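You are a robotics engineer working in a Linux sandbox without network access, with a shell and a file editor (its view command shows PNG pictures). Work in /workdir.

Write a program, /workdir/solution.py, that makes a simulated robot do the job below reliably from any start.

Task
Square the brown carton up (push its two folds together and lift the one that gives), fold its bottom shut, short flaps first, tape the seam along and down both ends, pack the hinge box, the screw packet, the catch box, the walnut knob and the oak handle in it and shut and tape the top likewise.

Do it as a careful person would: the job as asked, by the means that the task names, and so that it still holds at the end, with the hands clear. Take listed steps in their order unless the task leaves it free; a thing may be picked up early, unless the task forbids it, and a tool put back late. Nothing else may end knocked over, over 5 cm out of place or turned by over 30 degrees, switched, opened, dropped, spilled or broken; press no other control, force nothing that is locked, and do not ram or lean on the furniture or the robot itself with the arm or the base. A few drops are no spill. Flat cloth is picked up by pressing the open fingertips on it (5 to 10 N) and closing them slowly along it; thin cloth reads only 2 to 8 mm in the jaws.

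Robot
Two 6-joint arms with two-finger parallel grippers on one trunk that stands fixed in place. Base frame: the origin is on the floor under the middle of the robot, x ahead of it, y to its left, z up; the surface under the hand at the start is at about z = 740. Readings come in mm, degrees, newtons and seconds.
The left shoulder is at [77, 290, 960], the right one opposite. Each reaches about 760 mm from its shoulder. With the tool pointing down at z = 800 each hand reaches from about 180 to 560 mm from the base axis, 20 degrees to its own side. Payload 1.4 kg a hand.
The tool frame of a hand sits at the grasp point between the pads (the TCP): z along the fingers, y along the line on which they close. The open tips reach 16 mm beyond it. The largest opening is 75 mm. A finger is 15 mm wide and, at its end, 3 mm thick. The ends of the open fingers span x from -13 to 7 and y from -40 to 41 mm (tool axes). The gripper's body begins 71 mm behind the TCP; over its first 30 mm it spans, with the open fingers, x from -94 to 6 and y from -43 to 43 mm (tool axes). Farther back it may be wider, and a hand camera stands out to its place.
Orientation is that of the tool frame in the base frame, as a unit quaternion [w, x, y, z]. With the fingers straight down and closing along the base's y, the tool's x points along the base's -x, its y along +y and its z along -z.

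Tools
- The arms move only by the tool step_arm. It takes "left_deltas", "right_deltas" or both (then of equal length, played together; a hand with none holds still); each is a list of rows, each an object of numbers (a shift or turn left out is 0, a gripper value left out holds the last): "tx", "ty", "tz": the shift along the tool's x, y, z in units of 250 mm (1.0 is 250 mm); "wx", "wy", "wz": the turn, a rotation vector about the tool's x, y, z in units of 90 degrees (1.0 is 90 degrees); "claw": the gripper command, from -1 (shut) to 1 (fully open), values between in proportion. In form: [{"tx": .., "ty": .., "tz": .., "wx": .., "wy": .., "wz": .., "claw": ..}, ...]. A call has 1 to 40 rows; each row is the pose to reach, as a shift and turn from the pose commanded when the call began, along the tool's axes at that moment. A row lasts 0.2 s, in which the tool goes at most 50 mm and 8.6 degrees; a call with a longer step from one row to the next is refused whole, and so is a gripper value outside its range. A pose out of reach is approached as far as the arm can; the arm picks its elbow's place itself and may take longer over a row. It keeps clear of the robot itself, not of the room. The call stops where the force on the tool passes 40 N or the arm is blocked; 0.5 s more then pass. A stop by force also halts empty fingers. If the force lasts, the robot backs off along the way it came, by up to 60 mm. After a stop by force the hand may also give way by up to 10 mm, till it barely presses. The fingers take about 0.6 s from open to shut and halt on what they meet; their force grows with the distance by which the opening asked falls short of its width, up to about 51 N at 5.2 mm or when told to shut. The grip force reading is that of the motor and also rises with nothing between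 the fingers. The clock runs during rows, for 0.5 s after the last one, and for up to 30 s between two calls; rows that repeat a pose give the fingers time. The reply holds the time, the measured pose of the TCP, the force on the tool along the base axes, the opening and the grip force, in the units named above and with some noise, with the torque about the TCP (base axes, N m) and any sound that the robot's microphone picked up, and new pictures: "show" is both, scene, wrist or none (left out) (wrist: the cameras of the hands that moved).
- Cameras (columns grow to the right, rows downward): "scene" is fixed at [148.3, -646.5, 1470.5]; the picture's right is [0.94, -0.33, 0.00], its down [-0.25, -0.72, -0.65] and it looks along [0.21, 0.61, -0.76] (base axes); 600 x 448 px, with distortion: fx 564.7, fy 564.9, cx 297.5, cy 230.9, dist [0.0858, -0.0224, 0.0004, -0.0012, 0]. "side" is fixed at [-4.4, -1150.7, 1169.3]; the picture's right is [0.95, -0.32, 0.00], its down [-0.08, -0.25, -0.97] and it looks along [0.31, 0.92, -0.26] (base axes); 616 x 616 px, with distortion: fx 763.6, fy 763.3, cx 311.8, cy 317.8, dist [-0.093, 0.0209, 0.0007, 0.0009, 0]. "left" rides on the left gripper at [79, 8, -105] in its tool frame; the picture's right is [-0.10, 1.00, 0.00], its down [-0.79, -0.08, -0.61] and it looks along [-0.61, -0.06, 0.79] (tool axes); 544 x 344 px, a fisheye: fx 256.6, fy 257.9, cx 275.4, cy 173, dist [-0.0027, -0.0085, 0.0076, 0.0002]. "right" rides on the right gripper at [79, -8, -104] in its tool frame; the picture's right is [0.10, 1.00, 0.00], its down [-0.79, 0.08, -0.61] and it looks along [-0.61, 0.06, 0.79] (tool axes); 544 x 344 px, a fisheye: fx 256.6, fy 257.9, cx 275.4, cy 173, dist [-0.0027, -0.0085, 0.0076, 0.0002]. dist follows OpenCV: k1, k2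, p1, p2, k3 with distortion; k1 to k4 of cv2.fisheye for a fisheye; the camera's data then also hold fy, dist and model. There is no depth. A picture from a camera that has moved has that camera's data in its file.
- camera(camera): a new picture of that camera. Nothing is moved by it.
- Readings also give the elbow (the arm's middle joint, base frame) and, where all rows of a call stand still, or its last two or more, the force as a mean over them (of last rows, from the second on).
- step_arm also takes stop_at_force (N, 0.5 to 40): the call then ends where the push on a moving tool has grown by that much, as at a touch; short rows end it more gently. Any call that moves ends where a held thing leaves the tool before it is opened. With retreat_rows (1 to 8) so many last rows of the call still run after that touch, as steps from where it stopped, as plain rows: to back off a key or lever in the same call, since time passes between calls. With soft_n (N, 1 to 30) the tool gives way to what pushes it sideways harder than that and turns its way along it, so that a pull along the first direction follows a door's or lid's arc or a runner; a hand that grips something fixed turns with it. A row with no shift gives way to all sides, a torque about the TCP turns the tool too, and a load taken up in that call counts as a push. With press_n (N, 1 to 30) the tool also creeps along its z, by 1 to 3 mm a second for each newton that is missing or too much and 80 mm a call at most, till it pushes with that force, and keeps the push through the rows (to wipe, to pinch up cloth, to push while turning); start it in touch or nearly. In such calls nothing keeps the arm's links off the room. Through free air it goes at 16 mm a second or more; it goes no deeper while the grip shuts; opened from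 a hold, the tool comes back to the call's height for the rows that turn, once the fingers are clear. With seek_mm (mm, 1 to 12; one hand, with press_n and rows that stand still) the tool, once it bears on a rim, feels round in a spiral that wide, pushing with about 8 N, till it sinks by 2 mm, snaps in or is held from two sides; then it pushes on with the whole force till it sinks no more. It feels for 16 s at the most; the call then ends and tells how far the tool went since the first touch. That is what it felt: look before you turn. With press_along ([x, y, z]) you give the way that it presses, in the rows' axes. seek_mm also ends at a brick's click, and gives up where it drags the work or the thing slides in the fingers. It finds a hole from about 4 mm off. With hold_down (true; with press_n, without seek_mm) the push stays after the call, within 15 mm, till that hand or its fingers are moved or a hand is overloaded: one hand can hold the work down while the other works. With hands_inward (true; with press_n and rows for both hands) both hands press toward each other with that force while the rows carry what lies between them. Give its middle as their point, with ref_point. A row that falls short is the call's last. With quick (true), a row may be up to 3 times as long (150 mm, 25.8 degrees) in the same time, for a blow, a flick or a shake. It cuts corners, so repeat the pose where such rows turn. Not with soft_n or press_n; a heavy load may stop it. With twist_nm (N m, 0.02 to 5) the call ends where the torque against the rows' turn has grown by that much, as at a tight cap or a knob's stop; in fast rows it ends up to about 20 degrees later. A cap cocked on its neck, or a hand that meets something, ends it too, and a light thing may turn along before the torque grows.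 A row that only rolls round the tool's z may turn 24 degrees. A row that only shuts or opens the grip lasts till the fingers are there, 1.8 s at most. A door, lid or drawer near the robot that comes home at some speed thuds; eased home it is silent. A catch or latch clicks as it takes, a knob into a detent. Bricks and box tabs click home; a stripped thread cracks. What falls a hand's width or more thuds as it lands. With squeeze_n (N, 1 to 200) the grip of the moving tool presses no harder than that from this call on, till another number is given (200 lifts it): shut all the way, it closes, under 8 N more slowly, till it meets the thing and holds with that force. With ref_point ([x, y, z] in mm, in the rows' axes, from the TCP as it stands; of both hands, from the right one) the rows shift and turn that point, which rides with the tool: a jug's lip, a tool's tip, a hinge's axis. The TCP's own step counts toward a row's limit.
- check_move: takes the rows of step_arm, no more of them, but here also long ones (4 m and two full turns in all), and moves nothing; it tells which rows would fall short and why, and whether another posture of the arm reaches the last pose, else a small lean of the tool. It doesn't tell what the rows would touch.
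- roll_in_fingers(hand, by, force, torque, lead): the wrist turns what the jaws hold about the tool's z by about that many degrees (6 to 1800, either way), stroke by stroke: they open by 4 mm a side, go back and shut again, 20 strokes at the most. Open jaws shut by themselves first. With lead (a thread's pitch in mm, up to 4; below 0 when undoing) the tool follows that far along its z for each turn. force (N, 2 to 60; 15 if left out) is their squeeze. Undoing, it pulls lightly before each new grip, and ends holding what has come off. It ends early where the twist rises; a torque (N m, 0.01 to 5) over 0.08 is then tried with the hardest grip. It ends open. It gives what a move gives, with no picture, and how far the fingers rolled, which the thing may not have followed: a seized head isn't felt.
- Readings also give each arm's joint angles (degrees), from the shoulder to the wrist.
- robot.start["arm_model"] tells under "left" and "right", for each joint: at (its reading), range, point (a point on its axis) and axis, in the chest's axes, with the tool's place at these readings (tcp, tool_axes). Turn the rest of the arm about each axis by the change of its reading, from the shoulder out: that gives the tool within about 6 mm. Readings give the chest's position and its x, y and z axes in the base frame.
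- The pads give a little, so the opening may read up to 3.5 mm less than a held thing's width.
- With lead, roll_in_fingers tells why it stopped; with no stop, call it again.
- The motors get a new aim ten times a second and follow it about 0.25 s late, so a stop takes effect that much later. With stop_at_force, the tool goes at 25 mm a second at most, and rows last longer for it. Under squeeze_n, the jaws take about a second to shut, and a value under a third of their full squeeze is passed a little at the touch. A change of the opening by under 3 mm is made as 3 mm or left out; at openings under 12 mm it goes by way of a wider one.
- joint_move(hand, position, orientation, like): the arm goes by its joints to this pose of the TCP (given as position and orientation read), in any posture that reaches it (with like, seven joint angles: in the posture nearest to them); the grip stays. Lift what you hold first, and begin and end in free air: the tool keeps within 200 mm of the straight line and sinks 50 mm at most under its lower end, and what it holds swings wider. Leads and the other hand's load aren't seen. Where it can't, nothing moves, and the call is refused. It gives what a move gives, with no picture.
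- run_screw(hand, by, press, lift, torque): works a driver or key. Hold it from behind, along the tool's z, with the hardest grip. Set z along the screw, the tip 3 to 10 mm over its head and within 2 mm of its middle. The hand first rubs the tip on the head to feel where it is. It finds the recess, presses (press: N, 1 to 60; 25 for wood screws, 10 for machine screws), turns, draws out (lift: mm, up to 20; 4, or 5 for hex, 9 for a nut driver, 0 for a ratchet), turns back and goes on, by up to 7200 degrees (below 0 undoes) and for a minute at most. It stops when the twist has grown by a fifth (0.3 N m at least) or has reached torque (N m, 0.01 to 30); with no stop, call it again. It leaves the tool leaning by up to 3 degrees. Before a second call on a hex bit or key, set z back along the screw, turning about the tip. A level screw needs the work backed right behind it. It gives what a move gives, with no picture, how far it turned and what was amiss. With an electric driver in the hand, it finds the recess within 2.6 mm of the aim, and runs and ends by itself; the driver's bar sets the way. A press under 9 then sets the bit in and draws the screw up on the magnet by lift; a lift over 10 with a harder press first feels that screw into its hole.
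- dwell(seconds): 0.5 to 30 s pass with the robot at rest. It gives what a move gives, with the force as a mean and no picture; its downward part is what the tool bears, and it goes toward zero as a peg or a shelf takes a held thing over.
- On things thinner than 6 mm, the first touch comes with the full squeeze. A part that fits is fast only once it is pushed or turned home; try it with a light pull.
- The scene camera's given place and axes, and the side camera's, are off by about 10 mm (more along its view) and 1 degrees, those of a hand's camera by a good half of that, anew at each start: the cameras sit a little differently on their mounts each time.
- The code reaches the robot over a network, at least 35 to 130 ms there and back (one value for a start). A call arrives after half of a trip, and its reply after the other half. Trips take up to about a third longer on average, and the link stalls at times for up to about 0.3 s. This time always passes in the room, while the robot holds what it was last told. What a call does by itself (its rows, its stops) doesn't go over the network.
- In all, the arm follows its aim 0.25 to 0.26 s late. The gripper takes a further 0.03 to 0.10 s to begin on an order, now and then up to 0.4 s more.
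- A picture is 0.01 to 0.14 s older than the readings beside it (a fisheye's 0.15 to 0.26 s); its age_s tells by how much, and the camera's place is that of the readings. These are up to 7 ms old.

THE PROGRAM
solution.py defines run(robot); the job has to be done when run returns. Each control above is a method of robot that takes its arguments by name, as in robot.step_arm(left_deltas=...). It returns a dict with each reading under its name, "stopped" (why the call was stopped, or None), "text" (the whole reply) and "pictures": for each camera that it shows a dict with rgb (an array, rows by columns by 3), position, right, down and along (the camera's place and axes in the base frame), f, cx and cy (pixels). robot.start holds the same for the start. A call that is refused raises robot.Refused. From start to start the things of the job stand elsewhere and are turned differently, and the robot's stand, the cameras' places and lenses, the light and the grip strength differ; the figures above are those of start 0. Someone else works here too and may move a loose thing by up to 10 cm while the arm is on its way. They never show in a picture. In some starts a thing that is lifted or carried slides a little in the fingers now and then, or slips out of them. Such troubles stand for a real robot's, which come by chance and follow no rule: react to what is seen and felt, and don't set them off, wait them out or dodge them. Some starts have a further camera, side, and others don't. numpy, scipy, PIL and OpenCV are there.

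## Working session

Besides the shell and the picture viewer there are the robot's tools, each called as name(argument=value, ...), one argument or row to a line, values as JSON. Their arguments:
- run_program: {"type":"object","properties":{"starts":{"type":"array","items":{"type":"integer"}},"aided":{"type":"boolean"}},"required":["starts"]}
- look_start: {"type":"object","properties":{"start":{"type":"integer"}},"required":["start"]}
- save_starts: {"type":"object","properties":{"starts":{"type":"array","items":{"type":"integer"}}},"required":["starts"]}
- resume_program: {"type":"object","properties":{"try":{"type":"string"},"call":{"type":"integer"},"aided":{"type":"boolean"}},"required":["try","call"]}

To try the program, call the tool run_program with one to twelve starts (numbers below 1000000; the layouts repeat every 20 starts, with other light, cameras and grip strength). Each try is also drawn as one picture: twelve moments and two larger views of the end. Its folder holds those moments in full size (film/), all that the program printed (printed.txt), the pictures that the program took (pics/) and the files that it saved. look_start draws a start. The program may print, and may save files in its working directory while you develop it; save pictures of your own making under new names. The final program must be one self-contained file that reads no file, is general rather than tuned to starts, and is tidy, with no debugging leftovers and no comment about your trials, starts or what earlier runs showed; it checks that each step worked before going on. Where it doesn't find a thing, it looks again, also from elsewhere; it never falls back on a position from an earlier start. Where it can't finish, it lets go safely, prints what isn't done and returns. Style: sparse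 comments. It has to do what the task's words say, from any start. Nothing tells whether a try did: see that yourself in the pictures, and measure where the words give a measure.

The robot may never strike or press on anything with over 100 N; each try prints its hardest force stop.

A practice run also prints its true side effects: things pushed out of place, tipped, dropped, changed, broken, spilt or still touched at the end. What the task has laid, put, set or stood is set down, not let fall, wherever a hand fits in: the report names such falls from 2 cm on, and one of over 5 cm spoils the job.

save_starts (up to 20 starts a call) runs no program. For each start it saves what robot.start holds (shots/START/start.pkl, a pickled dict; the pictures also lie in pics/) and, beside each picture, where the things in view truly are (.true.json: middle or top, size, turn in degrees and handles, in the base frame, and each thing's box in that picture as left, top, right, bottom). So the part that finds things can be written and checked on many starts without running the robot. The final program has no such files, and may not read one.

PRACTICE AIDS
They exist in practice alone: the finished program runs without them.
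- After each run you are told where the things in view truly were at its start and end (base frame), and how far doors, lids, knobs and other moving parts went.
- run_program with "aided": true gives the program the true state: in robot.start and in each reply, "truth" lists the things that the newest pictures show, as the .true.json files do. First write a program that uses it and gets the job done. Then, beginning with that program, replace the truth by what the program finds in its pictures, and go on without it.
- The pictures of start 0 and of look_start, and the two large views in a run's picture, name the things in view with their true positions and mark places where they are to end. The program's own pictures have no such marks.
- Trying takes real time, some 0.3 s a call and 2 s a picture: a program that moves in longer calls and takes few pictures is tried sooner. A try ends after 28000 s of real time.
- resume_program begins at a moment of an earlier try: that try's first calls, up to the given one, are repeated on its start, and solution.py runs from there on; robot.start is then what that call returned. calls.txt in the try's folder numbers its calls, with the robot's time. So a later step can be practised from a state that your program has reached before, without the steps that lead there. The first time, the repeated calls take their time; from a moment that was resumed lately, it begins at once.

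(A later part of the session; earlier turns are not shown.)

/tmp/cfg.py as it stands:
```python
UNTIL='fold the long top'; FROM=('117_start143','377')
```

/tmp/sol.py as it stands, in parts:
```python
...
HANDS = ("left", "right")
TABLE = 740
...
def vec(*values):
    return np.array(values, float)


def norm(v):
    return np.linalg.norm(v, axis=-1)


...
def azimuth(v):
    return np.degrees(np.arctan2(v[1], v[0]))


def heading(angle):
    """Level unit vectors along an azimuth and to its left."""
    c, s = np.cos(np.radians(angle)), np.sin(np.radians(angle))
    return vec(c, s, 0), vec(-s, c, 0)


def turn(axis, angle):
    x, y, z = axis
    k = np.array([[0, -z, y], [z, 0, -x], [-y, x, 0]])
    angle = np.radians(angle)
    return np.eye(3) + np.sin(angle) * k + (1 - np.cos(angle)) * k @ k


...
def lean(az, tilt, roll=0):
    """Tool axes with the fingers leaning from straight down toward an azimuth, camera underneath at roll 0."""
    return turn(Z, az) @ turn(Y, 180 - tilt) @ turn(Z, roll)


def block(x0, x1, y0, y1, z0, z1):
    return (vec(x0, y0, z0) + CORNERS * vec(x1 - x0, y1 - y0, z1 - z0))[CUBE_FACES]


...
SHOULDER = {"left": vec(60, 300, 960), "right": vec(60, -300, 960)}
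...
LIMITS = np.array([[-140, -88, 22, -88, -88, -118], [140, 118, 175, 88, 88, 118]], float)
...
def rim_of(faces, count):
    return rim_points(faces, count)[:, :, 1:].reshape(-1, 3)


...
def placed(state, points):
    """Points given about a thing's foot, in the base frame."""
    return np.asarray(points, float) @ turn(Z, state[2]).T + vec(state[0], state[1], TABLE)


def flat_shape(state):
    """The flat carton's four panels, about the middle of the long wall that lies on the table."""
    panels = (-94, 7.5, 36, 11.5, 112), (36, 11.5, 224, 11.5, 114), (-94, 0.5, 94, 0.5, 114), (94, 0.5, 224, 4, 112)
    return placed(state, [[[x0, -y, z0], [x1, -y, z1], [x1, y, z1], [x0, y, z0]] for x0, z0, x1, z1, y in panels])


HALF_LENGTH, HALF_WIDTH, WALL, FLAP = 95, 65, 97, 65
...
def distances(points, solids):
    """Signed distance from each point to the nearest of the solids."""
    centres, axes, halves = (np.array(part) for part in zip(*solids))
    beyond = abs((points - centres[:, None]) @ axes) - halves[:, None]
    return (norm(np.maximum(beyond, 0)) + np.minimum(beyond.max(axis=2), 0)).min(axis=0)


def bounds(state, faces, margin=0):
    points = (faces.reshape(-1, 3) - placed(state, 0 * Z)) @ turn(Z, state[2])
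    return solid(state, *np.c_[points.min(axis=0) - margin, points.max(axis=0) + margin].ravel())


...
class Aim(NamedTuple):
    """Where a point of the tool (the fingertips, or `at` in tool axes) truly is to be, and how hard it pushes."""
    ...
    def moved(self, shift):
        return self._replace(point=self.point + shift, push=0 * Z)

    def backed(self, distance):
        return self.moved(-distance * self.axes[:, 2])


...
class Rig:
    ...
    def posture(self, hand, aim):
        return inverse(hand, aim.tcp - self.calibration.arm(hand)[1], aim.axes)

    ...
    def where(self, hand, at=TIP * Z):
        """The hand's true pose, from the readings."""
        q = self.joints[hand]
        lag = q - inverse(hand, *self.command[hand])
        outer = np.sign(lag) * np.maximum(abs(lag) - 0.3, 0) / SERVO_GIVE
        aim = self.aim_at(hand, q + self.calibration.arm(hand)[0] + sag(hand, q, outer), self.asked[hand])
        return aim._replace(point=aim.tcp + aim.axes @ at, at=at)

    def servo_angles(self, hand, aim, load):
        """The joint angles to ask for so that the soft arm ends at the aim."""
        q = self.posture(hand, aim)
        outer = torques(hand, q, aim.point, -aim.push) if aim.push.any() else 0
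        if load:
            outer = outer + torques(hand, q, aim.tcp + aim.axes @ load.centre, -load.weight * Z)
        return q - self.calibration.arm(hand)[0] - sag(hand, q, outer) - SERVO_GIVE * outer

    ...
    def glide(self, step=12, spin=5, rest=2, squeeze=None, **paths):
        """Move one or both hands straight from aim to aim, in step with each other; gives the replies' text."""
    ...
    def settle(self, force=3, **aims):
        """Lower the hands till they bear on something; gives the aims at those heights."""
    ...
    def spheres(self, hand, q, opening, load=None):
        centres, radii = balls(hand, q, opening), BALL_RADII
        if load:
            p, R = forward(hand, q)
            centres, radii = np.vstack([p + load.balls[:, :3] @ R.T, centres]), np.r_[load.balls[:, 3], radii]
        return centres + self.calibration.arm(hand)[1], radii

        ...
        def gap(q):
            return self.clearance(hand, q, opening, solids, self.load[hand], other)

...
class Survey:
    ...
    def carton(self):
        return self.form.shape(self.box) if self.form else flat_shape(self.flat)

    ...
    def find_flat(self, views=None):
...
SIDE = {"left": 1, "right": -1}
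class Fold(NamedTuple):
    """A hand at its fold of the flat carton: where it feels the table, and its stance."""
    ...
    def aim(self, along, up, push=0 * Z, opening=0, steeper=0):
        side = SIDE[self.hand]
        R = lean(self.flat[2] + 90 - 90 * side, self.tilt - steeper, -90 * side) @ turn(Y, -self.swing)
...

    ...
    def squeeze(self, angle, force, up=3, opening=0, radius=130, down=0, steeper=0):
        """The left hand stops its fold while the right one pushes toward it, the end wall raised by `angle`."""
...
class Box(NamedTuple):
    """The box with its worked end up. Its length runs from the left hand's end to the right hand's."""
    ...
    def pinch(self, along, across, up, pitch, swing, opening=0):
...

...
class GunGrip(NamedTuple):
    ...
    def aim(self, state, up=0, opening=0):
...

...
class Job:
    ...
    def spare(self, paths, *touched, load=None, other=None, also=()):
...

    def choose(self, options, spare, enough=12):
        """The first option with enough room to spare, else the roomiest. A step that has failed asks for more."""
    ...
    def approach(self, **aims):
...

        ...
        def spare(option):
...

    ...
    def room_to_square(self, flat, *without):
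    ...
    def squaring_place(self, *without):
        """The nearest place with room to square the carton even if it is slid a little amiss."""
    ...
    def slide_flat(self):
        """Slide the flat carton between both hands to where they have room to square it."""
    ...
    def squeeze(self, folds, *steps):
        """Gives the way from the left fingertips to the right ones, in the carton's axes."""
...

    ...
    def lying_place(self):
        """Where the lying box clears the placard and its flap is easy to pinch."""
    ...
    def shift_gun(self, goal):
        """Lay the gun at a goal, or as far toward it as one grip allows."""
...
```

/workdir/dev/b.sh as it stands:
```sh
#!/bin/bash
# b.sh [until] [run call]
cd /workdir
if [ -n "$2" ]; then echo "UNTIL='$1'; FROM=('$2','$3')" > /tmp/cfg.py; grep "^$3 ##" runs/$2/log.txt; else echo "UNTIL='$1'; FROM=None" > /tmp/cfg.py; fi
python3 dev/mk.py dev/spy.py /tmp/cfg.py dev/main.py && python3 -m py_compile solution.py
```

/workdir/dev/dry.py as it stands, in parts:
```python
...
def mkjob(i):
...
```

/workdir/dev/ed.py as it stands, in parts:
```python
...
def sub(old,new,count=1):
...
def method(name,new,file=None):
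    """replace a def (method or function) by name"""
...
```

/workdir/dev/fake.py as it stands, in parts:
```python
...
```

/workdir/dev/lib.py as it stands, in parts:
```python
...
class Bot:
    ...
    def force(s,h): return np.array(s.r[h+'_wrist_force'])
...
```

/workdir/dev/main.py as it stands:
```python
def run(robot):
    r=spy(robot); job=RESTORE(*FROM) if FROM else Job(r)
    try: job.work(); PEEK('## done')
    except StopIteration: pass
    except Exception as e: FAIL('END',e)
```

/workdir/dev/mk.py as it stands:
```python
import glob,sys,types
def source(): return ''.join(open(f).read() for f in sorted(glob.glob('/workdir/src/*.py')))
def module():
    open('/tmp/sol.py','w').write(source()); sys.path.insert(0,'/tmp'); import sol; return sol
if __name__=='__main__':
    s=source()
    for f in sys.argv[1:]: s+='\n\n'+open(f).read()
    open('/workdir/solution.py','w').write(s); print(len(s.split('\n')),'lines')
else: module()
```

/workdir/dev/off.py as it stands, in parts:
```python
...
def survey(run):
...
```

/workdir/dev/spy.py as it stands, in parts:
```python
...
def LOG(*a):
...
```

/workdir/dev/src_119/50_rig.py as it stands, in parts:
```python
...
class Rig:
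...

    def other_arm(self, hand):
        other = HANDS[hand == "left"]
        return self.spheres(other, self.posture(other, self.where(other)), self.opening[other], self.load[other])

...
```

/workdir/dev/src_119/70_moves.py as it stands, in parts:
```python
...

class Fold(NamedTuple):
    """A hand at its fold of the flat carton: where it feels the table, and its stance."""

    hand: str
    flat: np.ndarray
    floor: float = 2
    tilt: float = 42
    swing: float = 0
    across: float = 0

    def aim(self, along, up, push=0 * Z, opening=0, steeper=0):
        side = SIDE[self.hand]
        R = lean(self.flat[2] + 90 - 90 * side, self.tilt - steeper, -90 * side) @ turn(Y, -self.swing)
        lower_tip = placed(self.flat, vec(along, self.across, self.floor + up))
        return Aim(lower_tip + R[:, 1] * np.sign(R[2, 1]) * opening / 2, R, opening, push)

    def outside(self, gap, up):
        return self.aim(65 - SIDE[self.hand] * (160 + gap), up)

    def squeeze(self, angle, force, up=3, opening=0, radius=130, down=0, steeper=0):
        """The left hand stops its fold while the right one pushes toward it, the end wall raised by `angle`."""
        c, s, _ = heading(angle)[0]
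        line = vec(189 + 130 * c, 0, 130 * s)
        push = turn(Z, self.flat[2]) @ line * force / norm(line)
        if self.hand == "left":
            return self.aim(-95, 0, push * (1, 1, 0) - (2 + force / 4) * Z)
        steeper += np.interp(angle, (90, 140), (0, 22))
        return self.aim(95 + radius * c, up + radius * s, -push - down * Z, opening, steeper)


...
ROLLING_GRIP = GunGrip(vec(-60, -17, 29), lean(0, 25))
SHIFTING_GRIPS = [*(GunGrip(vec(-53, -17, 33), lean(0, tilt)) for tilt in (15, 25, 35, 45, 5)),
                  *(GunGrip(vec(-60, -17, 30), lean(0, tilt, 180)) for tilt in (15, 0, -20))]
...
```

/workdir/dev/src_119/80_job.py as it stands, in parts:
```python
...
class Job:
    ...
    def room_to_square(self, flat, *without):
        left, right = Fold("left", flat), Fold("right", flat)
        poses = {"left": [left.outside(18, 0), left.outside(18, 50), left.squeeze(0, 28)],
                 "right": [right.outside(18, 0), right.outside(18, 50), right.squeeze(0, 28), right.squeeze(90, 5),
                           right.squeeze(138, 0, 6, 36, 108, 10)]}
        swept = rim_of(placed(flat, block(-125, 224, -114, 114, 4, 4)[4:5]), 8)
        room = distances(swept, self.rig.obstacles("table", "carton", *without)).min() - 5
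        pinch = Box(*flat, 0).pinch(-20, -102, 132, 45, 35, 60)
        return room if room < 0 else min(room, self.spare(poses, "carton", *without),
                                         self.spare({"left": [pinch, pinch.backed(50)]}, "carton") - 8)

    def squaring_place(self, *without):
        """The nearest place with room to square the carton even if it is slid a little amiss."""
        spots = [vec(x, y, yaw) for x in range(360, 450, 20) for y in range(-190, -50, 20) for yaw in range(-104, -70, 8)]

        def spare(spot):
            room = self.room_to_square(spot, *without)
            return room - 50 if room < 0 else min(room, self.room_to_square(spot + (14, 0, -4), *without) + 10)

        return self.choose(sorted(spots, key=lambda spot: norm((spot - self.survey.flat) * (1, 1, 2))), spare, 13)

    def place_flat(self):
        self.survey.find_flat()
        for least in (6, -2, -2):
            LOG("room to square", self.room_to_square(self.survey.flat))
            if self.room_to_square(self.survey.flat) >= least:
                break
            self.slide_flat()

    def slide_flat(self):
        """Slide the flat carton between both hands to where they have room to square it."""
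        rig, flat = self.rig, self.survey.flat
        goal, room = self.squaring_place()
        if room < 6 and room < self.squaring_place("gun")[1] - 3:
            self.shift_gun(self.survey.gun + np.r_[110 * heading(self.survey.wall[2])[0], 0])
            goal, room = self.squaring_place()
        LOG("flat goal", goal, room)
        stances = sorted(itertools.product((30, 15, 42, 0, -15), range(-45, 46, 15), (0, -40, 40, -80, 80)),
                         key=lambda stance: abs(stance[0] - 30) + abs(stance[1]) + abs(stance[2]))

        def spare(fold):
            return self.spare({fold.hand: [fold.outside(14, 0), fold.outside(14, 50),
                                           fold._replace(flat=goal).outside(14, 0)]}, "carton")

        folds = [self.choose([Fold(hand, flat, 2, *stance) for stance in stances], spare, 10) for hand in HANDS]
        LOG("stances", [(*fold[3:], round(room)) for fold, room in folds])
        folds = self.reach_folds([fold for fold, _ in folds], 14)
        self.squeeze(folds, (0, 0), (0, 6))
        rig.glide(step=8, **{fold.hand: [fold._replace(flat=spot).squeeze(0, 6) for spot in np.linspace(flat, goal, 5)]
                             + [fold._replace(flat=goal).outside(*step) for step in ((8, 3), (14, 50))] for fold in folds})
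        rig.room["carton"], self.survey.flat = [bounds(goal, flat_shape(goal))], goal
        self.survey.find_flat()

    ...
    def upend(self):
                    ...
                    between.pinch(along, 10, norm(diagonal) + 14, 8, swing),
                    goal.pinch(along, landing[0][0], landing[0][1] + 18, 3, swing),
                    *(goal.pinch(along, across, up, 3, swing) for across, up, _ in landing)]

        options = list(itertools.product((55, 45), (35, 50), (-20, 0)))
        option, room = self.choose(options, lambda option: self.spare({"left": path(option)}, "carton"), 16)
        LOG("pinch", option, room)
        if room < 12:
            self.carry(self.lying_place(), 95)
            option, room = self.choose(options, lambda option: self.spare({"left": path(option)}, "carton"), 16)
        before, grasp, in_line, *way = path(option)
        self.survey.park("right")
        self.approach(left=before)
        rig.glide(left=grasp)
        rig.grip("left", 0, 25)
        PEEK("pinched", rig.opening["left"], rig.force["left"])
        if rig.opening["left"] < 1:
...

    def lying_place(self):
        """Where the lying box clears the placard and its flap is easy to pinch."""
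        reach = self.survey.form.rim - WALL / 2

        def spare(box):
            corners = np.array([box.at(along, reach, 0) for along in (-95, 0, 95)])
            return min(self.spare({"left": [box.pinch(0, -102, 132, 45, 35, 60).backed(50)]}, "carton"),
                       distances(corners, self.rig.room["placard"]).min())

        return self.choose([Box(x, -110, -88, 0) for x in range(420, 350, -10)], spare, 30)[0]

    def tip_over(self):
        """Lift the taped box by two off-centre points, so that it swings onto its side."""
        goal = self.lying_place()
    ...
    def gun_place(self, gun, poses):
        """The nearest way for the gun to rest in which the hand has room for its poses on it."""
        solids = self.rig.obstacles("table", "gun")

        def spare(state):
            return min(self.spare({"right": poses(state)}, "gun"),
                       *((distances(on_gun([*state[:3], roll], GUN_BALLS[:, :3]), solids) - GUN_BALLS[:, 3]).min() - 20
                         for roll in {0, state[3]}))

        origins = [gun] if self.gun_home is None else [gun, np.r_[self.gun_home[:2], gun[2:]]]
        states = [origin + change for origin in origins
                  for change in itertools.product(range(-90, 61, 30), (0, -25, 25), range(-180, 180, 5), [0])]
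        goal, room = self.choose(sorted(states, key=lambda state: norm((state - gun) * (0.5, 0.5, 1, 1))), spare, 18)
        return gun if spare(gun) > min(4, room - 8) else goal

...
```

```bash
cd /workdir; cat > /tmp/e.py <<'E'
from ed import *
method('slide_flat','''    def slide_flat(self):
        """Slide the flat carton under both hands' fingertips to where they have room to square it."""
        rig, (goal, room) = self.rig, self.squaring_place()
        if room < 6 and room < self.squaring_place("gun")[1] - 3:
            self.shift_gun(self.survey.gun + np.r_[110 * heading(self.survey.wall[2])[0], 0])
            goal, room = self.squaring_place()
        LOG("flat goal", goal, room)
        stations = np.linspace(self.survey.flat, goal, 5)
        steps = [(stations[0], 50), (stations[0], 12), *((spot, 7, 4) for spot in stations), (goal, 9), (goal, 50)]

        def path(hand, stance):
            return [Fold(hand, spot).on_top(stance, *step) for spot, *step in steps]

        stances = list(itertools.product((30, 60, 90, 120), (0, 40, -40), (15, 30, 0, -15)))
        paths = {hand: self.choose((path(hand, stance) for stance in stances),
                                   lambda aims: self.spare({hand: aims}, "carton"), 18)[0] for hand in HANDS}
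        self.approach(**{hand: aims[0] for hand, aims in paths.items()})
        for i in range(1, len(steps)):
            rig.glide(step=8, **{hand: aims[i] for hand, aims in paths.items()})
            LOG("slide", *[rig.where(hand).point - paths[hand][i].point for hand in HANDS], *rig.force.values())
        rig.room["carton"], self.survey.flat = [bounds(goal, flat_shape(goal))], goal
        self.survey.find_flat()
''')
sub('''    def outside(self, gap, up):''','''    def on_top(self, stance, up, down=0):
        inset, across, tilt = stance
        point = placed(self.flat, vec(65 - SIDE[self.hand] * (160 - inset), across, up))
        return Aim(point, lean(azimuth(point - SHOULDER[self.hand]), tilt), 0, -down * Z)

    def outside(self, gap, up):''')
E
dev/py /tmp/e.py; grep "## square" runs/117_start14[04]/log.txt; dev/b.sh "turn the bottom" 117_start140 55
```

```text
runs/117_start140/log.txt:52 ## square the carton 151
runs/117_start144/log.txt:50 ## square the carton 144
2343 lines
```

```bash
cd /workdir; dev/b.sh "turn the bottom" 117_start144 50
```

```text
50 ## square the carton 144
2343 lines
```

resume_program(
  try="117_start144",
  call=50,
)

```text
start 144: the program ran to its end; ended at 222 s after 52 calls; force stops 0; side effects: none; picture: runs/120_start144/film.png
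truly, at the start (base frame, mm): brown carton middle [357.0, -202.0, 742.0], turned -98.0 degrees; hinge box middle [494.0, 306.0, 761.0], turned 52.0 degrees; brown carton inside top [315.0, -196.0, 808.0], turned -98.0 degrees; screw packet middle [576.0, 261.0, 763.0], turned 63.0 degrees; catch box middle [520.0, 175.0, 759.0], turned 56.0 degrees; walnut knob middle [434.0, 214.0, 765.0], turned -32.0 degrees; oak handle middle [430.0, 116.0, 760.0], turned -26.0 degrees; brown carton left wall middle [361.0, -172.0, 748.0], turned to 2.0 degrees (shut 90.0, open 0.0); brown carton left bottom flap middle [284.0, -162.0, 748.0], turned to 0.0 degrees (shut 90.0, open 0.0); brown carton left top flap middle [438.0, -183.0, 748.0], turned to 0.0 degrees (shut 90.0, open 0.0); brown carton front bottom flap middle [276.0, -191.0, 742.0], turned to 0.0 degrees (shut 90.0, open 0.0); brown carton front top flap middle [438.0, -213.0, 742.0], turned to 0.0 degrees (shut 90.0, open 0.0); brown carton back wall middle [339.0, -331.0, 750.0], turned to 178.0 degrees (shut 90.0, open 0.0); brown carton back bottom flap middle [259.0, -320.0, 750.0], turned to 0.0 degrees (shut 90.0, open 0.0); brown carton back top flap middle [420.0, -342.0, 750.0], turned to 0.0 degrees (shut 90.0, open 0.0); brown carton right wall middle [335.0, -361.0, 744.0], turned to 2.0 degrees (shut 90.0, open 0.0)
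truly, at the end (base frame, mm): brown carton middle [422.0, -119.0, 742.0], turned -88.0 degrees; hinge box middle [494.0, 306.0, 761.0], turned 52.0 degrees; brown carton inside top [379.0, -120.0, 808.0], turned -88.0 degrees; screw packet middle [576.0, 261.0, 763.0], turned 63.0 degrees; catch box middle [520.0, 175.0, 759.0], turned 56.0 degrees; walnut knob middle [434.0, 214.0, 765.0], turned -32.0 degrees; oak handle middle [430.0, 116.0, 760.0], turned -26.0 degrees; brown carton back bottom flap middle [340.0, -118.0, 875.0], turned to 0.0 degrees (shut 90.0, open 0.0); brown carton back wall middle [421.0, -116.0, 875.0], turned to 88.8 degrees (shut 90.0, open 0.0); brown carton left bottom flap middle [341.0, -23.0, 809.0], turned to 0.0 degrees (shut 90.0, open 0.0); brown carton left wall middle [419.0, -21.0, 809.0], turned to 91.2 degrees (shut 90.0, open 0.0); brown carton back top flap middle [503.0, -114.0, 875.0], turned to 0.0 degrees (shut 90.0, open 0.0); brown carton left top flap middle [496.0, -19.0, 809.0], turned to 0.0 degrees (shut 90.0, open 0.0); brown carton right bottom flap middle [347.0, -217.0, 809.0], turned to 0.0 degrees (shut 90.0, open 0.0); brown carton right wall middle [424.0, -214.0, 809.0], turned to 91.2 degrees (shut 90.0, open 0.0); brown carton right top flap middle [502.0, -212.0, 809.0], turned to 0.0 degrees (shut 90.0, open 0.0)
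truly, parts that move: brown carton left wall turns from 90 (shut) to 0 (open) degrees: 2 at the start, 2 to 135 on the way, 91.2 at the end; brown carton left bottom flap turns from 90 (shut) to 0 (open) degrees: 0 at the start, 0 to 0 on the way, 0 at the end; brown carton left top flap turns from 90 (shut) to 0 (open) degrees: 0 at the start, 0 to 0 on the way, 0 at the end; brown carton front bottom flap turns from 90 (shut) to 0 (open) degrees: 0 at the start, 0 to 0.1 on the way, 0.1 at the end; brown carton front top flap turns from 90 (shut) to 0 (open) degrees: 0 at the start, 0 to 0.1 on the way, 0.1 at the end; brown carton back wall turns from 90 (shut) to 0 (open) degrees: 178 at the start, 45 to 178 on the way, 88.8 at the end; brown carton back bottom flap turns from 90 (shut) to 0 (open) degrees: 0 at the start, 0 to 0 on the way, 0 at the end; brown carton back top flap turns from 90 (shut) to 0 (open) degrees: 0 at the start, 0 to 0 on the way, 0 at the end
```

```bash
cd /workdir; cut -c1-170 runs/120*/log.txt
```

```text
50 ## square the carton 135
55 flat [ 354.7 -204.8  -98.5] 0.99 
55 room to square -24.99
55 flat goal [ 420. -110.  -88.] 9.63
62 still there 0.93 0.83
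63 slide [-1.3 -0.2  1.4] [-0.4 -0.2  0.7] [-0.8 -0.3 -0.1] [-0.4 -0.4  1. ]
64 slide [-1.1 -1.   6.5] [0.2 0.2 4.1] [-2.1  2.7 12.3] [-1.4  0.7 20.5]
65 slide [-11.4 -22.6   7.2] [-24.  -20.3   3.2] [-3.3 -3.   9.4] [-4.8 -5.1 19. ]
66 slide [ -6.7 -22.4   5.7] [-19.8 -20.    4.1] [-1.  -5.6  9.5] [-5.4 -4.2 19.2]
67 slide [ -3.9 -18.5   4.8] [-14.8 -17.5   3.9] [-1.2 -3.3  9.5] [-4.3 -2.4 20. ]
68 slide [ -5.6 -20.9   4.2] [-17.4 -20.1   4. ] [-1.4 -4.9  9.2] [-4.  -4.3 17.8]
69 slide [-1.5 -9.7  2.2] [-6.1 -9.1  2.6] [-1.1  0.   4.3] [-0.5 -0.4  6.6]
70 slide [-1.6 -0.7 -2.1] [-0.6 -1.5 -1.8] [-0.9  0.3 -1.6] [ 0.3  0.  -1.1]
75 flat [ 417.3 -120.3  -88.6] 1.00 
75 room to square 2.88
82 still there 0.83 0.83
85 floor -0.78 1.15 [-2.6  4.8  8.2] [-0.6 -1.9  5.4] 0.00 0.00
87 push 4.50 [320.7   0.3   6.4] 4.95 [ 0.5 12.5  6.1] [  1.8 -13.    0.6]
88 push 18 [319.8   1.4   7.5] [ 0.4 19.4  7. ] [ -1.1 -18.   -0.5]
89 push 25 [319.5   0.5  10.8] [-0.8 25.8  9.3] [  2.1 -27.7   0.5]
90 push 30 [317.1  -1.5  15.5] [ 1.1 31.9 10. ] [  1.6 -29.9   1.1]
91 thirty 7.79 [302.1   0.9  68.2] [ 0.8 11.1  4.2] [  1.9 -11.4   4.6]
93 cradle [-2.4  0.   8.5]
96 over [ 0.7 -7.2 20.4]
102 box [ 419.  -120.   -88.7   -2.3   -5.    -5.6   -3.5    0.1] 0.79  
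102 ## turn the bottom up 359
```

```bash
cd /workdir; cat > /tmp/e.py <<'E'
from ed import *
method('slide_flat','''    def slide_flat(self):
        """Slide the flat carton under both hands' fingertips to where they have room to square it."""
        rig, flat, (goal, room) = self.rig, self.survey.flat, self.squaring_place()
        if room < 6 and room < self.squaring_place("gun")[1] - 3:
            self.shift_gun(self.survey.gun + np.r_[110 * heading(self.survey.wall[2])[0], 0])
            goal, room = self.squaring_place()
        LOG("flat goal", goal, room)
        spots = np.linspace(flat, goal, 5)
        stances = list(itertools.product((35, 25, -20, 10), (30, 60, 90, 120), (0, 40, -40)))

        def spare(hand, stance):
            return self.spare({hand: [on_flat(hand, spot, *stance, up) for spot in spots[::2] for up in (8, 55)]}, "carton")

        chosen = {hand: self.choose(stances, functools.partial(spare, hand), 14)[0] for hand in HANDS}
        LOG("stances", [(*stance, round(spare(hand, stance))) for hand, stance in chosen.items()])
        self.approach(**{hand: on_flat(hand, flat, *stance, 55) for hand, stance in chosen.items()})
        paths = {}
        for hand, felt in rig.settle(**{hand: on_flat(hand, flat, *stance, 13) for hand, stance in chosen.items()}).items():
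            aims = [on_flat(hand, spot, *chosen[hand], felt.point[2] - TABLE) for spot in spots]
            push = 1.2 * heading(azimuth(aims[-1].point - aims[-2].point))[0] - 4 * Z
            paths[hand] = [aim._replace(push=push) for aim in aims]
        rig.glide(step=8, rest=4, **paths)
        LOG("slid", *[rig.where(hand).point - paths[hand][-1].point for hand in HANDS], *rig.force.values())
        rig.glide(**{hand: path[-1].moved(45 * Z) for hand, path in paths.items()})
        rig.room["carton"], self.survey.flat = [bounds(goal, flat_shape(goal))], goal
        self.survey.find_flat()
''')
sub('''    def on_top(self, stance, up, down=0):
        inset, across, tilt = stance
        point = placed(self.flat, vec(65 - SIDE[self.hand] * (160 - inset), across, up))
        return Aim(point, lean(azimuth(point - SHOULDER[self.hand]), tilt), 0, -down * Z)

''','')
sub('''class Fold(NamedTuple):''','''def on_flat(hand, flat, tilt, inset, across, up):
    """The shut fingertips over the flat carton, `inset` mm from the hand's fold."""
    point = placed(flat, vec(65 - SIDE[hand] * (160 - inset), across, up))
    return Aim(point, lean(azimuth(point - SHOULDER[hand]), tilt), 0)


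class Fold(NamedTuple):''')
E
dev/py /tmp/e.py; cat >> dev/top.py <<'E'
def why(J,h,a,*wo,load=None):
    rig=J.rig; q=rig.servo_angles(h,a,load); m=np.minimum(q-LIMITS[0],LIMITS[1]-q)
    d={'j%d'%m.argmin():2*(m.min()-4)}
    for k,v in rig.room.items():
        if k not in wo+('table',):
            c,rad=rig.spheres(h,rig.posture(h,a),a.opening,load); g=(distances(c,v)-rad)[:-3]; d[k[:5]+str(g.argmin())]=g.min()
    k=min(d,key=d.get); return f'{k}:{d[k]:.0f}'
E
cat > /tmp/a.py <<'E'
from top import *
J,r=mkjob(7); S=J.survey
def rr(f,sw,ac):
    right=Fold("right",f,2,42,sw,ac)
    return J.spare({"right": [right.outside(18, 0), right.outside(18, 50), right.squeeze(0, 28), right.squeeze(90, 5), right.squeeze(138, 0, 6, 36, 108, 10)]},'carton')
for f in ((350,-210,-108),(355,-205,-108),(360,-210,-112),(360,-220,-112),(365,-205,-110),(345,-200,-104),(355,-215,-105),(355,-195,-112),(360,-180,-108)):
    f=vec(*f); print(f,round(rr(f,0,0)),max((round(rr(f,s,0)),s) for s in (0,5,-5,10,-10)),max((round(rr(f,0,a)),a) for a in (0,8,-8,16,-16)),max((round(rr(f,s,a)),s,a) for s in (0,5,-5,10,-10) for a in (0,8,-8,16,-16)))
E
dev/py /tmp/a.py; grep -h "room to square" runs/1[01]*/log.txt | wc -l;  grep -h -B3 " push 4.50" runs/089*/log.txt runs/1[01]*/log.txt | grep "room to" | awk '{printf "%s ",$5}'
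```

```text
[ 350. -210. -108.] 5 (5, 0) (5, 0) (7, -5, -16)
[ 355. -205. -108.] 1 (1, 0) (1, 0) (2, -5, -16)
[ 360. -210. -112.] -8 (2, -5) (2, 16) (3, -10, -8)
[ 360. -220. -112.] 2 (4, -5) (4, 8) (9, -10, -16)
[ 365. -205. -110.] -1 (-1, 0) (-1, 0) (0, 5, 16)
[ 345. -200. -104.] -9 (0, 5) (2, -16) (2, 0, -16)
[ 355. -215. -105.] -13 (1, 10) (0, -16) (4, 5, -16)
[ 355. -195. -112.] -23 (-9, -10) (-9, 16) (-5, -5, 16)
[ 360. -180. -108.] -18 (-15, 5) (-11, -8) (-8, 10, 16)
59
12.78 13.63 13.63 13.63 8.12 11.20 12.97 13.63 13.02 13.63 13.63 8.46 8.67 13.63 13.63 11.03 13.63 13.63 11.31 10.21 13.63 12.04 11.29 6.12 13.63 13.44 13.63 9.35 12.40 13.63 13.63 7.41 7.96 8.24 13.63 8.60 13.63 13.63 
```

```bash
cd /workdir; cat > /tmp/e.py <<'E'
from ed import *
method('squaring_place','''    def squaring_place(self, *without):
        """The nearest place with room to square the carton."""
        def spare(spot):
            return self.room_to_square(spot, *without)

        spots = map(np.array, itertools.product(range(340, 450, 20), range(-230, -50, 20), range(-112, -70, 8)))
        spot, _ = self.choose(sorted(spots, key=lambda spot: norm((spot - self.survey.flat) * (1, 1, 2))), spare, 13)
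        steps = vec(0, 5, -5, 10, -10)
        return self.choose(spot + list(itertools.product(steps, steps, 0.4 * steps)), spare, 13)
''')
sub('''        return room if room < 0 else min(room, self.spare(poses, "carton", *without),
                                         self.spare({"left": [pinch, pinch.backed(50)]}, "carton") - 8)''',
'''        return room - 30 if room < -5 else min(room, self.spare(poses, "carton", *without),
                                               self.spare({"left": [pinch, pinch.backed(50)]}, "carton") - 8)''')
sub('''    """A hand at its fold of the flat carton: where it feels the table, and its stance."""''','''    """A hand at its fold of the flat carton, and the height at which it feels the table."""''')
sub('''    tilt: float = 42
    swing: float = 0
''','')
sub("self.tilt - steeper, -90 * side) @ turn(Y, -self.swing)","42 - steeper, -90 * side)")
method('lying_place','''    def lying_place(self):
        """Where the lying box clears the placard and the fittings, and its flap is easy to pinch."""
        def spare(box):
            outline = rim_of(placed(box, block(-95, 95, -114, self.survey.form.rim - WALL / 2, 0, 0)), 5)
            return min(self.spare({"left": [box.pinch(0, -102, 132, 45, 35, 60).backed(50)]}, "carton"),
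                       distances(outline, self.rig.room["placard"]).min(),
                       distances(outline, self.rig.room["board"]).min() + 25)

        spots = [Box(x, -110 - shift, -88 - shift / 6, 0) for shift in range(0, 120, 30) for x in range(420, 350, -10)]
        box, room = self.choose(spots, spare, 30)
        LOG("lying", box, room)
        return box
''')
sub("for tilt in (15, 25, 35, 45, 5))","for tilt in (15, 25, 35, 45, 5, -8))")
sub("(0, -25, 25), range(-180, 180, 5), [0])]","(0, -25, 25, -60, -100), range(-180, 180, 5), [0])]")
E
dev/py /tmp/e.py; K="flat goal,stances,lying,workplace,pinch,shift,swing,bear,low way,grasp" PYTHONUNBUFFERED=1 timeout 500 dev/py dev/dry.py 7 | cut -c1-2500;  K="flat goal,stances,lying" PYTHONUNBUFFERED=1 timeout 500 dev/py dev/dry.py 0 1 2 3 4 5 6 8 9 10 11 12 13 14 15 16 17 18 19 | cut -c1-200
```

```text
7 12 s 287 3668 | flat [ 350 -230 -110] 7 | stanc [(35, 30, 0, 21), (-20, 90, -40, 18)] | workp (390, -120, -44) 22 | pinch (45, 35, -20) 22 | shift [ 69 -578 -21  0] 9 (1, 1) [-0 0 -1] | low w (130, 310, -500) 14 | low w (130, 310, -500) 14 | lying (370, -170, -98.0) 30 | bear ((60, 0), 11) ((60, 0), 9) | workp (390, -120, -44) 19 | pinch (55, 35, -20) 19 | grasp hinge [-41 44  0  0] 17 | grasp hinge [-41 44  0  0] 17 | grasp hinge [-41 44  0  0] 17 | grasp screw [-30 36  0  0] 8 | grasp screw [-30 36  0  0] 8 | grasp screw [-30 36  0  0] 8 | grasp catch [-37 20  0  0] 29 | grasp catch [-37 20  0  0] 29 | grasp catch [-37 20  0  0] 29 | grasp walnu [-18 20  0  0] 36 | grasp walnu [-18 20  0  0] 36 | grasp walnu [-18 20  0  0] 36 | grasp oak h [-119  20  0  0] 32 | grasp oak h [-119  20  0  0] 32 | grasp oak h [-119  20  0  0] 32 | low w (130, 310, -500) 14 | low w (130, 310, -500) 14 | shift [ 69 -518 -21  0] 5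 (1, 1) [-0 0 -1]
0 10 s 283 3541 | flat [ 410 -100 -84] 11 | stanc [(35, 30, 0, 21), (35, 30, 0, 21)] | lying (400, -110, -88.0) 37
1 7 s 255 3346 | lying (420, -110, -88.0) 57
2 8 s 284 3541 | flat [ 400 -110 -88] 14 | stanc [(35, 30, 0, 21), (35, 30, 0, 21)] | lying (420, -110, -88.0) 57
3 10 s 284 3533 | flat [ 350 -100 -102] 12 | stanc [(35, 30, 0, 21), (35, 30, 40, 21)] | lying (420, -110, -88.0) 57
4 10 s 283 3565 | flat [ 450 -120 -90] 13 | stanc [(35, 30, 0, 21), (35, 30, 40, 21)] | lying (420, -110, -88.0) 50
5 9 s 285 3588 | flat [400 -90 -96] 14 | stanc [(35, 30, 0, 21), (35, 30, 0, 21)] | lying (420, -110, -88.0) 57
6 9 s 272 3444 | flat [ 360 -170 -104] 14 | stanc [(35, 30, 0, 21), (35, 30, 40, 21)] | lying (420, -110, -88.0) 41
8 9 s 268 3489 | flat [ 400 -150 -112] 14 | stanc [(35, 30, 0, 21), (35, 30, 40, 21)] | lying (420, -110, -88.0) 57 | askew oak handle
9 11 s 296 3627 | flat [360 -70 -96] 14 | stanc [(35, 30, 0, 21), (35, 30, 40, 21)] | lying (400, -110, -88.0) 33
10 8 s 279 3460 | lying (420, -110, -88.0) 47
11 9 s 284 3511 | flat [ 400 -130 -88] 14 | stanc [(35, 30, 0, 21), (35, 30, 0, 21)] | lying (400, -110, -88.0) 31
12 8 s 279 3464 | lying (420, -110, -88.0) 57
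13 10 s 285 3531 | flat [ 440 -170 -96] 14 | stanc [(35, 30, 0, 21), (35, 30, 0, 21)] | lying (420, -110, -88.0) 57
14 10 s 284 3562 | flat [ 405 -95 -114] 10 | stanc [(35, 30, 0, 21), (35, 30, 40, 21)] | lying (420, -110, -88.0) 57
15 9 s 284 3571 | flat [ 380 -110 -104] 14 | stanc [(35, 30, 0, 21), (35, 30, 40, 21)] | lying (420, -110, -88.0) 57
16 11 s 296 3609 | flat [ 360 -70 -104] 14 | stanc [(35, 30, 40, 21), (25, 90, 40, 18)] | lying (420, -110, -88.0) 55
17 11 s 292 3623 | flat [ 400 -70 -112] 14 | stanc [(35, 30, 0, 21), (35, 30, 40, 21)] | lying (420, -110, -88.0) 49 | askew hinge box
18 9 s 284 3539 | flat [ 440 -150 -104] 14 | stanc [(35, 30, 0, 21), (35, 30, 0, 21)] | lying (420, -110, -88.0) 57
19 8 s 285 3556 | flat [ 360 -170 -96] 14 | stanc [(35, 30, 0, 21), (35, 30, 0, 15)] | lying (420, -110, -88.0) 34
```

```bash
cd /workdir; dev/b.sh
```

```text
2348 lines
```

run_program(
  starts=[147],
)

```text
start 147: the program ran to its end; ended at 317 s after 175 calls; force stops 0; side effects: none; picture: runs/121_start147/film.png
truly, at the start (base frame, mm): brown carton middle [351.0, -203.0, 742.0], turned -151.0 degrees; hinge box middle [650.0, -2.0, 761.0], turned -41.0 degrees; brown carton inside top [331.0, -166.0, 808.0], turned -151.0 degrees; screw packet middle [600.0, -81.0, 763.0], turned -30.0 degrees; catch box middle [517.0, -20.0, 759.0], turned -37.0 degrees; walnut knob middle [562.0, 63.0, 765.0], turned -125.0 degrees; oak handle middle [465.0, 73.0, 760.0], turned -119.0 degrees; brown carton front bottom flap middle [312.0, -132.0, 742.0], turned to 0.0 degrees (shut 90.0, open 0.0); brown carton back bottom flap middle [198.0, -194.0, 750.0], turned to 0.0 degrees (shut 90.0, open 0.0); brown carton left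 bottom flap middle [340.0, -121.0, 748.0], turned to 0.0 degrees (shut 90.0, open 0.0); brown carton back wall middle [237.0, -266.0, 750.0], turned to 178.0 degrees (shut 90.0, open 0.0); brown carton left wall middle [378.0, -189.0, 748.0], turned to 2.0 degrees (shut 90.0, open 0.0); brown carton right bottom flap middle [174.0, -212.0, 744.0], turned to -0.0 degrees (shut 90.0, open 0.0); brown carton left top flap middle [415.0, -257.0, 748.0], turned to 0.0 degrees (shut 90.0, open 0.0); brown carton front top flap middle [390.0, -274.0, 742.0], turned to 0.0 degrees (shut 90.0, open 0.0); brown carton back top flap middle [276.0, -337.0, 750.0], turned to 0.0 degrees (shut 90.0, open 0.0)
truly, at the end (base frame, mm): hinge box middle [650.0, -2.0, 761.0], turned -41.0 degrees; brown carton inside top [331.0, -166.0, 808.0], turned -151.0 degrees; screw packet middle [600.0, -81.0, 763.0], turned -30.0 degrees; catch box middle [517.0, -20.0, 759.0], turned -37.0 degrees; walnut knob middle [562.0, 63.0, 765.0], turned -125.0 degrees; oak handle middle [465.0, 73.0, 760.0], turned -119.0 degrees; brown carton back bottom flap middle [198.0, -194.0, 750.0], turned to 0.0 degrees (shut 90.0, open 0.0); brown carton front bottom flap middle [312.0, -132.0, 742.0], turned to 0.0 degrees (shut 90.0, open 0.0); brown carton back wall middle [237.0, -266.0, 750.0], turned to 178.0 degrees (shut 90.0, open 0.0); brown carton left bottom flap middle [340.0, -121.0, 748.0], turned to 0.0 degrees (shut 90.0, open 0.0); brown carton back top flap middle [276.0, -337.0, 750.0], turned to 0.0 degrees (shut 90.0, open 0.0); brown carton front top flap middle [390.0, -274.0, 742.0], turned to 0.0 degrees (shut 90.0, open 0.0); brown carton left wall middle [378.0, -189.0,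 748.0], turned to 2.0 degrees (shut 90.0, open 0.0); brown carton left top flap middle [415.0, -257.0, 748.0], turned to 0.0 degrees (shut 90.0, open 0.0); carton leaflet middle [551.0, -449.0, 873.0], turned -133.0 degrees; blue tape gun middle [69.0, -518.0, 769.0], turned -21.0 degrees
truly, parts that move: brown carton front bottom flap turns from 90 (shut) to 0 (open) degrees: 0 at the start, 0 to 0 on the way, 0 at the end; brown carton back bottom flap turns from 90 (shut) to 0 (open) degrees: 0 at the start, 0 to 0 on the way, 0 at the end; brown carton left bottom flap turns from 90 (shut) to 0 (open) degrees: 0 at the start, 0 to 0 on the way, 0 at the end; brown carton back wall turns from 90 (shut) to 0 (open) degrees: 178 at the start, 178 to 178 on the way, 178 at the end; brown carton left wall turns from 90 (shut) to 0 (open) degrees: 2 at the start, 2 to 2 on the way, 2 at the end; brown carton right bottom flap turns from 90 (shut) to 0 (open) degrees: -0 at the start, -0 to -0 on the way, -0 at the end; brown carton left top flap turns from 90 (shut) to 0 (open) degrees: 0 at the start, 0 to 0 on the way, 0 at the end; brown carton front top flap turns from 90 (shut) to 0 (open) degrees: 0 at the start, 0 to 0 on the way, 0 at the end
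FAILED 63 square the carton a move ended early: out of reach
FAILED 80 square the carton a move ended early: out of reach
FAILED 97 square the carton a move ended early: out of reach
FAILED 114 square the carton a move ended early: out of reach
FAILED 129 square the carton a move ended early: out of reach
FAILED 146 square the carton a move ended early: out of reach
FAILED 147 find the carton again a move ended early: out of reach
FAILED 165 square the carton a move ended early: out of reach
FAILED 166 find the carton again a move ended early: out of reach
FAILED 175 END could not square the carton
```

```bash
cd /workdir; cut -c1-170 runs/121*/log.txt | head -70
```

```text
0 ## look round 0
3 room [ 491.9 -391.4 -134.4] [ 682.3  220.7 -129.9]
42 calibrated [ 349.4 -208.5 -150.9] 0.85 [ 2.5 -0.6 -1.  -1.5  0.4 -0.2] 
42 room [ 484.5 -393.2 -133.7] [ 683.1  214.2 -130.7]
44 gun [  75. -529.  339.    0.] 0.75 1.33 False [  73. -533.  -15.    0.] 0.64 1.27 False 
48 gun [  73. -531.  338.    0.] 0.84 1.62 True [ 113. -499.  233.    0.] 0.66 0.50 False 
50 hinge box [644.4  -0.3 138.4   7.4] 0.82 1.00 
50 catch box [513.7 -21.3 141.1   6. ] 0.63 1.00 
50 walnut knob [557.5  62.9  -8.9   6.8] 0.58 1.00 
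50 oak handle [462.   71.8  60.8   6. ] 0.77 1.00 
50 screw packet [599.9 -89.7  54.5   6.9] 0.59 0.59 
50 screw packet [573.2  38.4 120.    6. ] 0.43 0.34 
50 screw packet [392.5 204.5 138.6   7. ] 0.39 0.55 
52 screw packet [598.4 -88.5  45.6   7. ] 0.51 0.61 
52 screw packet [569.8  35.  111.4   5.8] 0.44 0.35 
54 screw packet [594.5 -75.1 151.9   8.4] 0.60 1.00 
54 ## square the carton 162
59 flat [ 348.1 -208.9 -150.9] 0.91 
59 room to square -93.24
59 flat goal [ 365. -225. -110.] 13.18
59 stances [(35, 30, 0, 21), (-20, 90, 0, 20)]
63   > right hand out of reach, approached as far as the arm can: row 18 (row 18: the arm would meet the other arm; short by 7.0 mm and 7.0 degrees)
63 FAILED square the carton a move ended early: out of reach [('square', 1672), ('unlock', 1643), ('place_flat', 1579), ('slide_flat', 1596), ('approach', 1453), ('travel
63 failed [[0.1, 0.0, 0.4], [0.0, -0.04, -0.02], [0.7, -0.7, 0.4], [0.06, -0.01, -0.02]]
63 ## find the carton again 192
65 identify  
71 flat [ 348.3 -207.5 -150.8] 0.97 
71 ## square the carton 213
76 flat [ 348.  -207.  -150.6] 0.95 
76 room to square -93.13
76 flat goal [ 365. -225. -110.] 13.18
76 stances [(35, 30, 0, 21), (-20, 90, 0, 20)]
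80   > right hand out of reach, approached as far as the arm can: row 7 (row 7: the arm would meet the other arm; short by 7.0 mm and 2.0 degrees)
80 FAILED square the carton a move ended early: out of reach [('square', 1672), ('unlock', 1643), ('place_flat', 1579), ('slide_flat', 1596), ('approach', 1453), ('travel
80 failed [[-1.6, 0.7, 0.5], [-0.02, 0.03, 0.04], [-1.3, 0.3, 1.4], [0.04, -0.03, -0.02]]
80 ## find the carton again 235
82 identify  
88 flat [ 348.6 -207.4 -150.8] 0.96 
88 ## square the carton 251
93 flat [ 348.6 -207.5 -150.8] 0.96 
93 room to square -92.71
93 flat goal [ 365. -225. -110.] 13.18
93 stances [(25, 60, -40, 22), (-20, 120, 0, 22)]
97   > right hand out of reach, approached as far as the arm can: row 7 (row 7: the arm would meet the other arm; short by 15.0 mm and 5.0 degrees)
97 FAILED square the carton a move ended early: out of reach [('square', 1672), ('unlock', 1643), ('place_flat', 1579), ('slide_flat', 1596), ('approach', 1453), ('travel
97 failed [[-1.1, 2.8, -0.3], [0.03, -0.01, 0.01], [2.3, -0.9, -1.5], [-0.01, 0.02, -0.01]]
97 ## find the carton again 276
99 identify  
105 flat [ 349.2 -207.5 -150.9] 0.96 
105 ## square the carton 299
110 flat [ 348.4 -207.3 -150.8] 0.96 
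110 room to square -92.82
110 flat goal [ 365. -225. -110.] 13.18
110 stances [(25, 30, -40, 22), (-20, 120, 0, 22)]
114   > right hand out of reach, approached as far as the arm can: row 7 (row 7: the arm would meet the other arm; short by 18.0 mm and 6.0 degrees)
114 FAILED square the carton a move ended early: out of reach [('square', 1672), ('unlock', 1643), ('place_flat', 1579), ('slide_flat', 1596), ('approach', 1453), ('trave
114 failed [[-0.3, 0.4, 0.3], [-0.01, 0.0, -0.01], [-0.7, -0.1, 0.1], [0.01, -0.03, 0.01]]
114 ## find the carton again 319
116 identify  
122 flat [ 348. -208. -151.] 0.97 
122 ## square the carton 335
127 flat [ 348.1 -207.6 -150.8] 0.96 
127 room to square -93.19
127 flat goal [ 365. -225. -110.] 13.18
127 stances [(25, 90, -40, 22), (-20, 120, 0, 22)]
129   > left hand out of reach, approached as far as the arm can: row 14 (row 14: the arm would meet the other arm; short by 12.0 mm and 5.0 degrees)
129 FAILED square the carton a move ended early: out of reach [('square', 1672), ('unlock', 1643), ('place_flat', 1579), ('slide_flat', 1596), ('approach', 1453), ('trave
129 failed [[2.2, -3.8, -0.1], [0.03, -0.01, 0.06], [1.1, 0.0, -1.1], [0.0, -0.05, 0.0]]
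129 ## find the carton again 351
131 identify  
```

```bash
cd /workdir; cat > /tmp/e.py <<'E'
from ed import *
sub('''        def spare(hand, stance):
            return self.spare({hand: [on_flat(hand, spot, *stance, up) for spot in spots[::2] for up in (8, 55)]}, "carton")

        chosen = {hand: self.choose(stances, functools.partial(spare, hand), 14)[0] for hand in HANDS}
        LOG("stances", [(*stance, round(spare(hand, stance))) for hand, stance in chosen.items()])
''','''        @functools.cache
        def alone(hand, stance):
            return self.spare({hand: [on_flat(hand, spot, *stance, up) for spot in spots[::2] for up in (8, 55)]}, "carton")

        def together(pair):
            room = min(map(alone, HANDS, pair))
            return room - 50 if room < 0 else min(room, *(
                rig.gap(*(on_flat(hand, spot, *stance, 55) for hand, stance in zip(HANDS, pair))) for spot in spots[::2]))

        chosen = dict(zip(HANDS, self.choose(itertools.product(stances, stances), together, 14)[0]))
        LOG("stances", chosen, round(together(chosen.values())))
''')
sub('''    def other_arm(self, hand):''','''    def gap(self, *aims):
        """Between the two arms at an aim each."""
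        (a, a_radii), (b, b_radii) = (self.spheres(hand, self.posture(hand, aim), aim.opening) for hand, aim in zip(HANDS, aims))
        return (norm(a[:, None] - b) - a_radii[:, None] - b_radii).min() - 6

    def other_arm(self, hand):''')
E
dev/py /tmp/e.py; K="flat goal,stances" PYTHONUNBUFFERED=1 timeout 500 dev/py dev/dry.py 7 16 3 | cut -c1-200; dev/b.sh "" 121_start147 54
```

```text
7 12 s 288 3661 | flat [ 350 -230 -110] 7 | stanc {'left': (35, 30, -40), 'right': (-20, 120, 0)} 1
16 10 s 296 3609 | flat [ 360 -70 -104] 14 | stanc {'left': (35, 30, 40), 'right': (25, 90, 40)} 18
3 9 s 284 3533 | flat [ 350 -100 -102] 12 | stanc {'left': (35, 30, 0), 'right': (35, 30, 40)} 21
54 ## square the carton 162
2359 lines
```

```bash
cd /workdir; cat > /tmp/e.py <<'E'
from ed import *
sub("itertools.product((35, 25, -20, 10), (30, 60, 90, 120), (0, 40, -40))","itertools.product((35, 48, 22, -20, 8), (20, 50, 80, 110), (0, 40, -40, 85, -85))")
E
dev/py /tmp/e.py; K="flat goal,stances" PYTHONUNBUFFERED=1 timeout 500 dev/py dev/dry.py 7 16 3 17| cut -c1-200; dev/b.sh "" 121_start147 54
```

```text
7 12 s 287 3635 | flat [ 350 -230 -110] 7 | stanc {'left': (35, 20, -85), 'right': (-20, 110, 0)} 15
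16 11 s 296 3619 | flat [ 360 -70 -104] 14 | stanc {'left': (35, 20, 40), 'right': (35, 20, 85)} 21
3 10 s 284 3524 | flat [ 350 -100 -102] 12 | stanc {'left': (35, 20, 0), 'right': (35, 20, 40)} 19
17 10 s 292 3614 | flat [ 400 -70 -112] 14 | stanc {'left': (35, 20, 0), 'right': (35, 20, 40)} 21 | askew hinge box
54 ## square the carton 162
2359 lines
```

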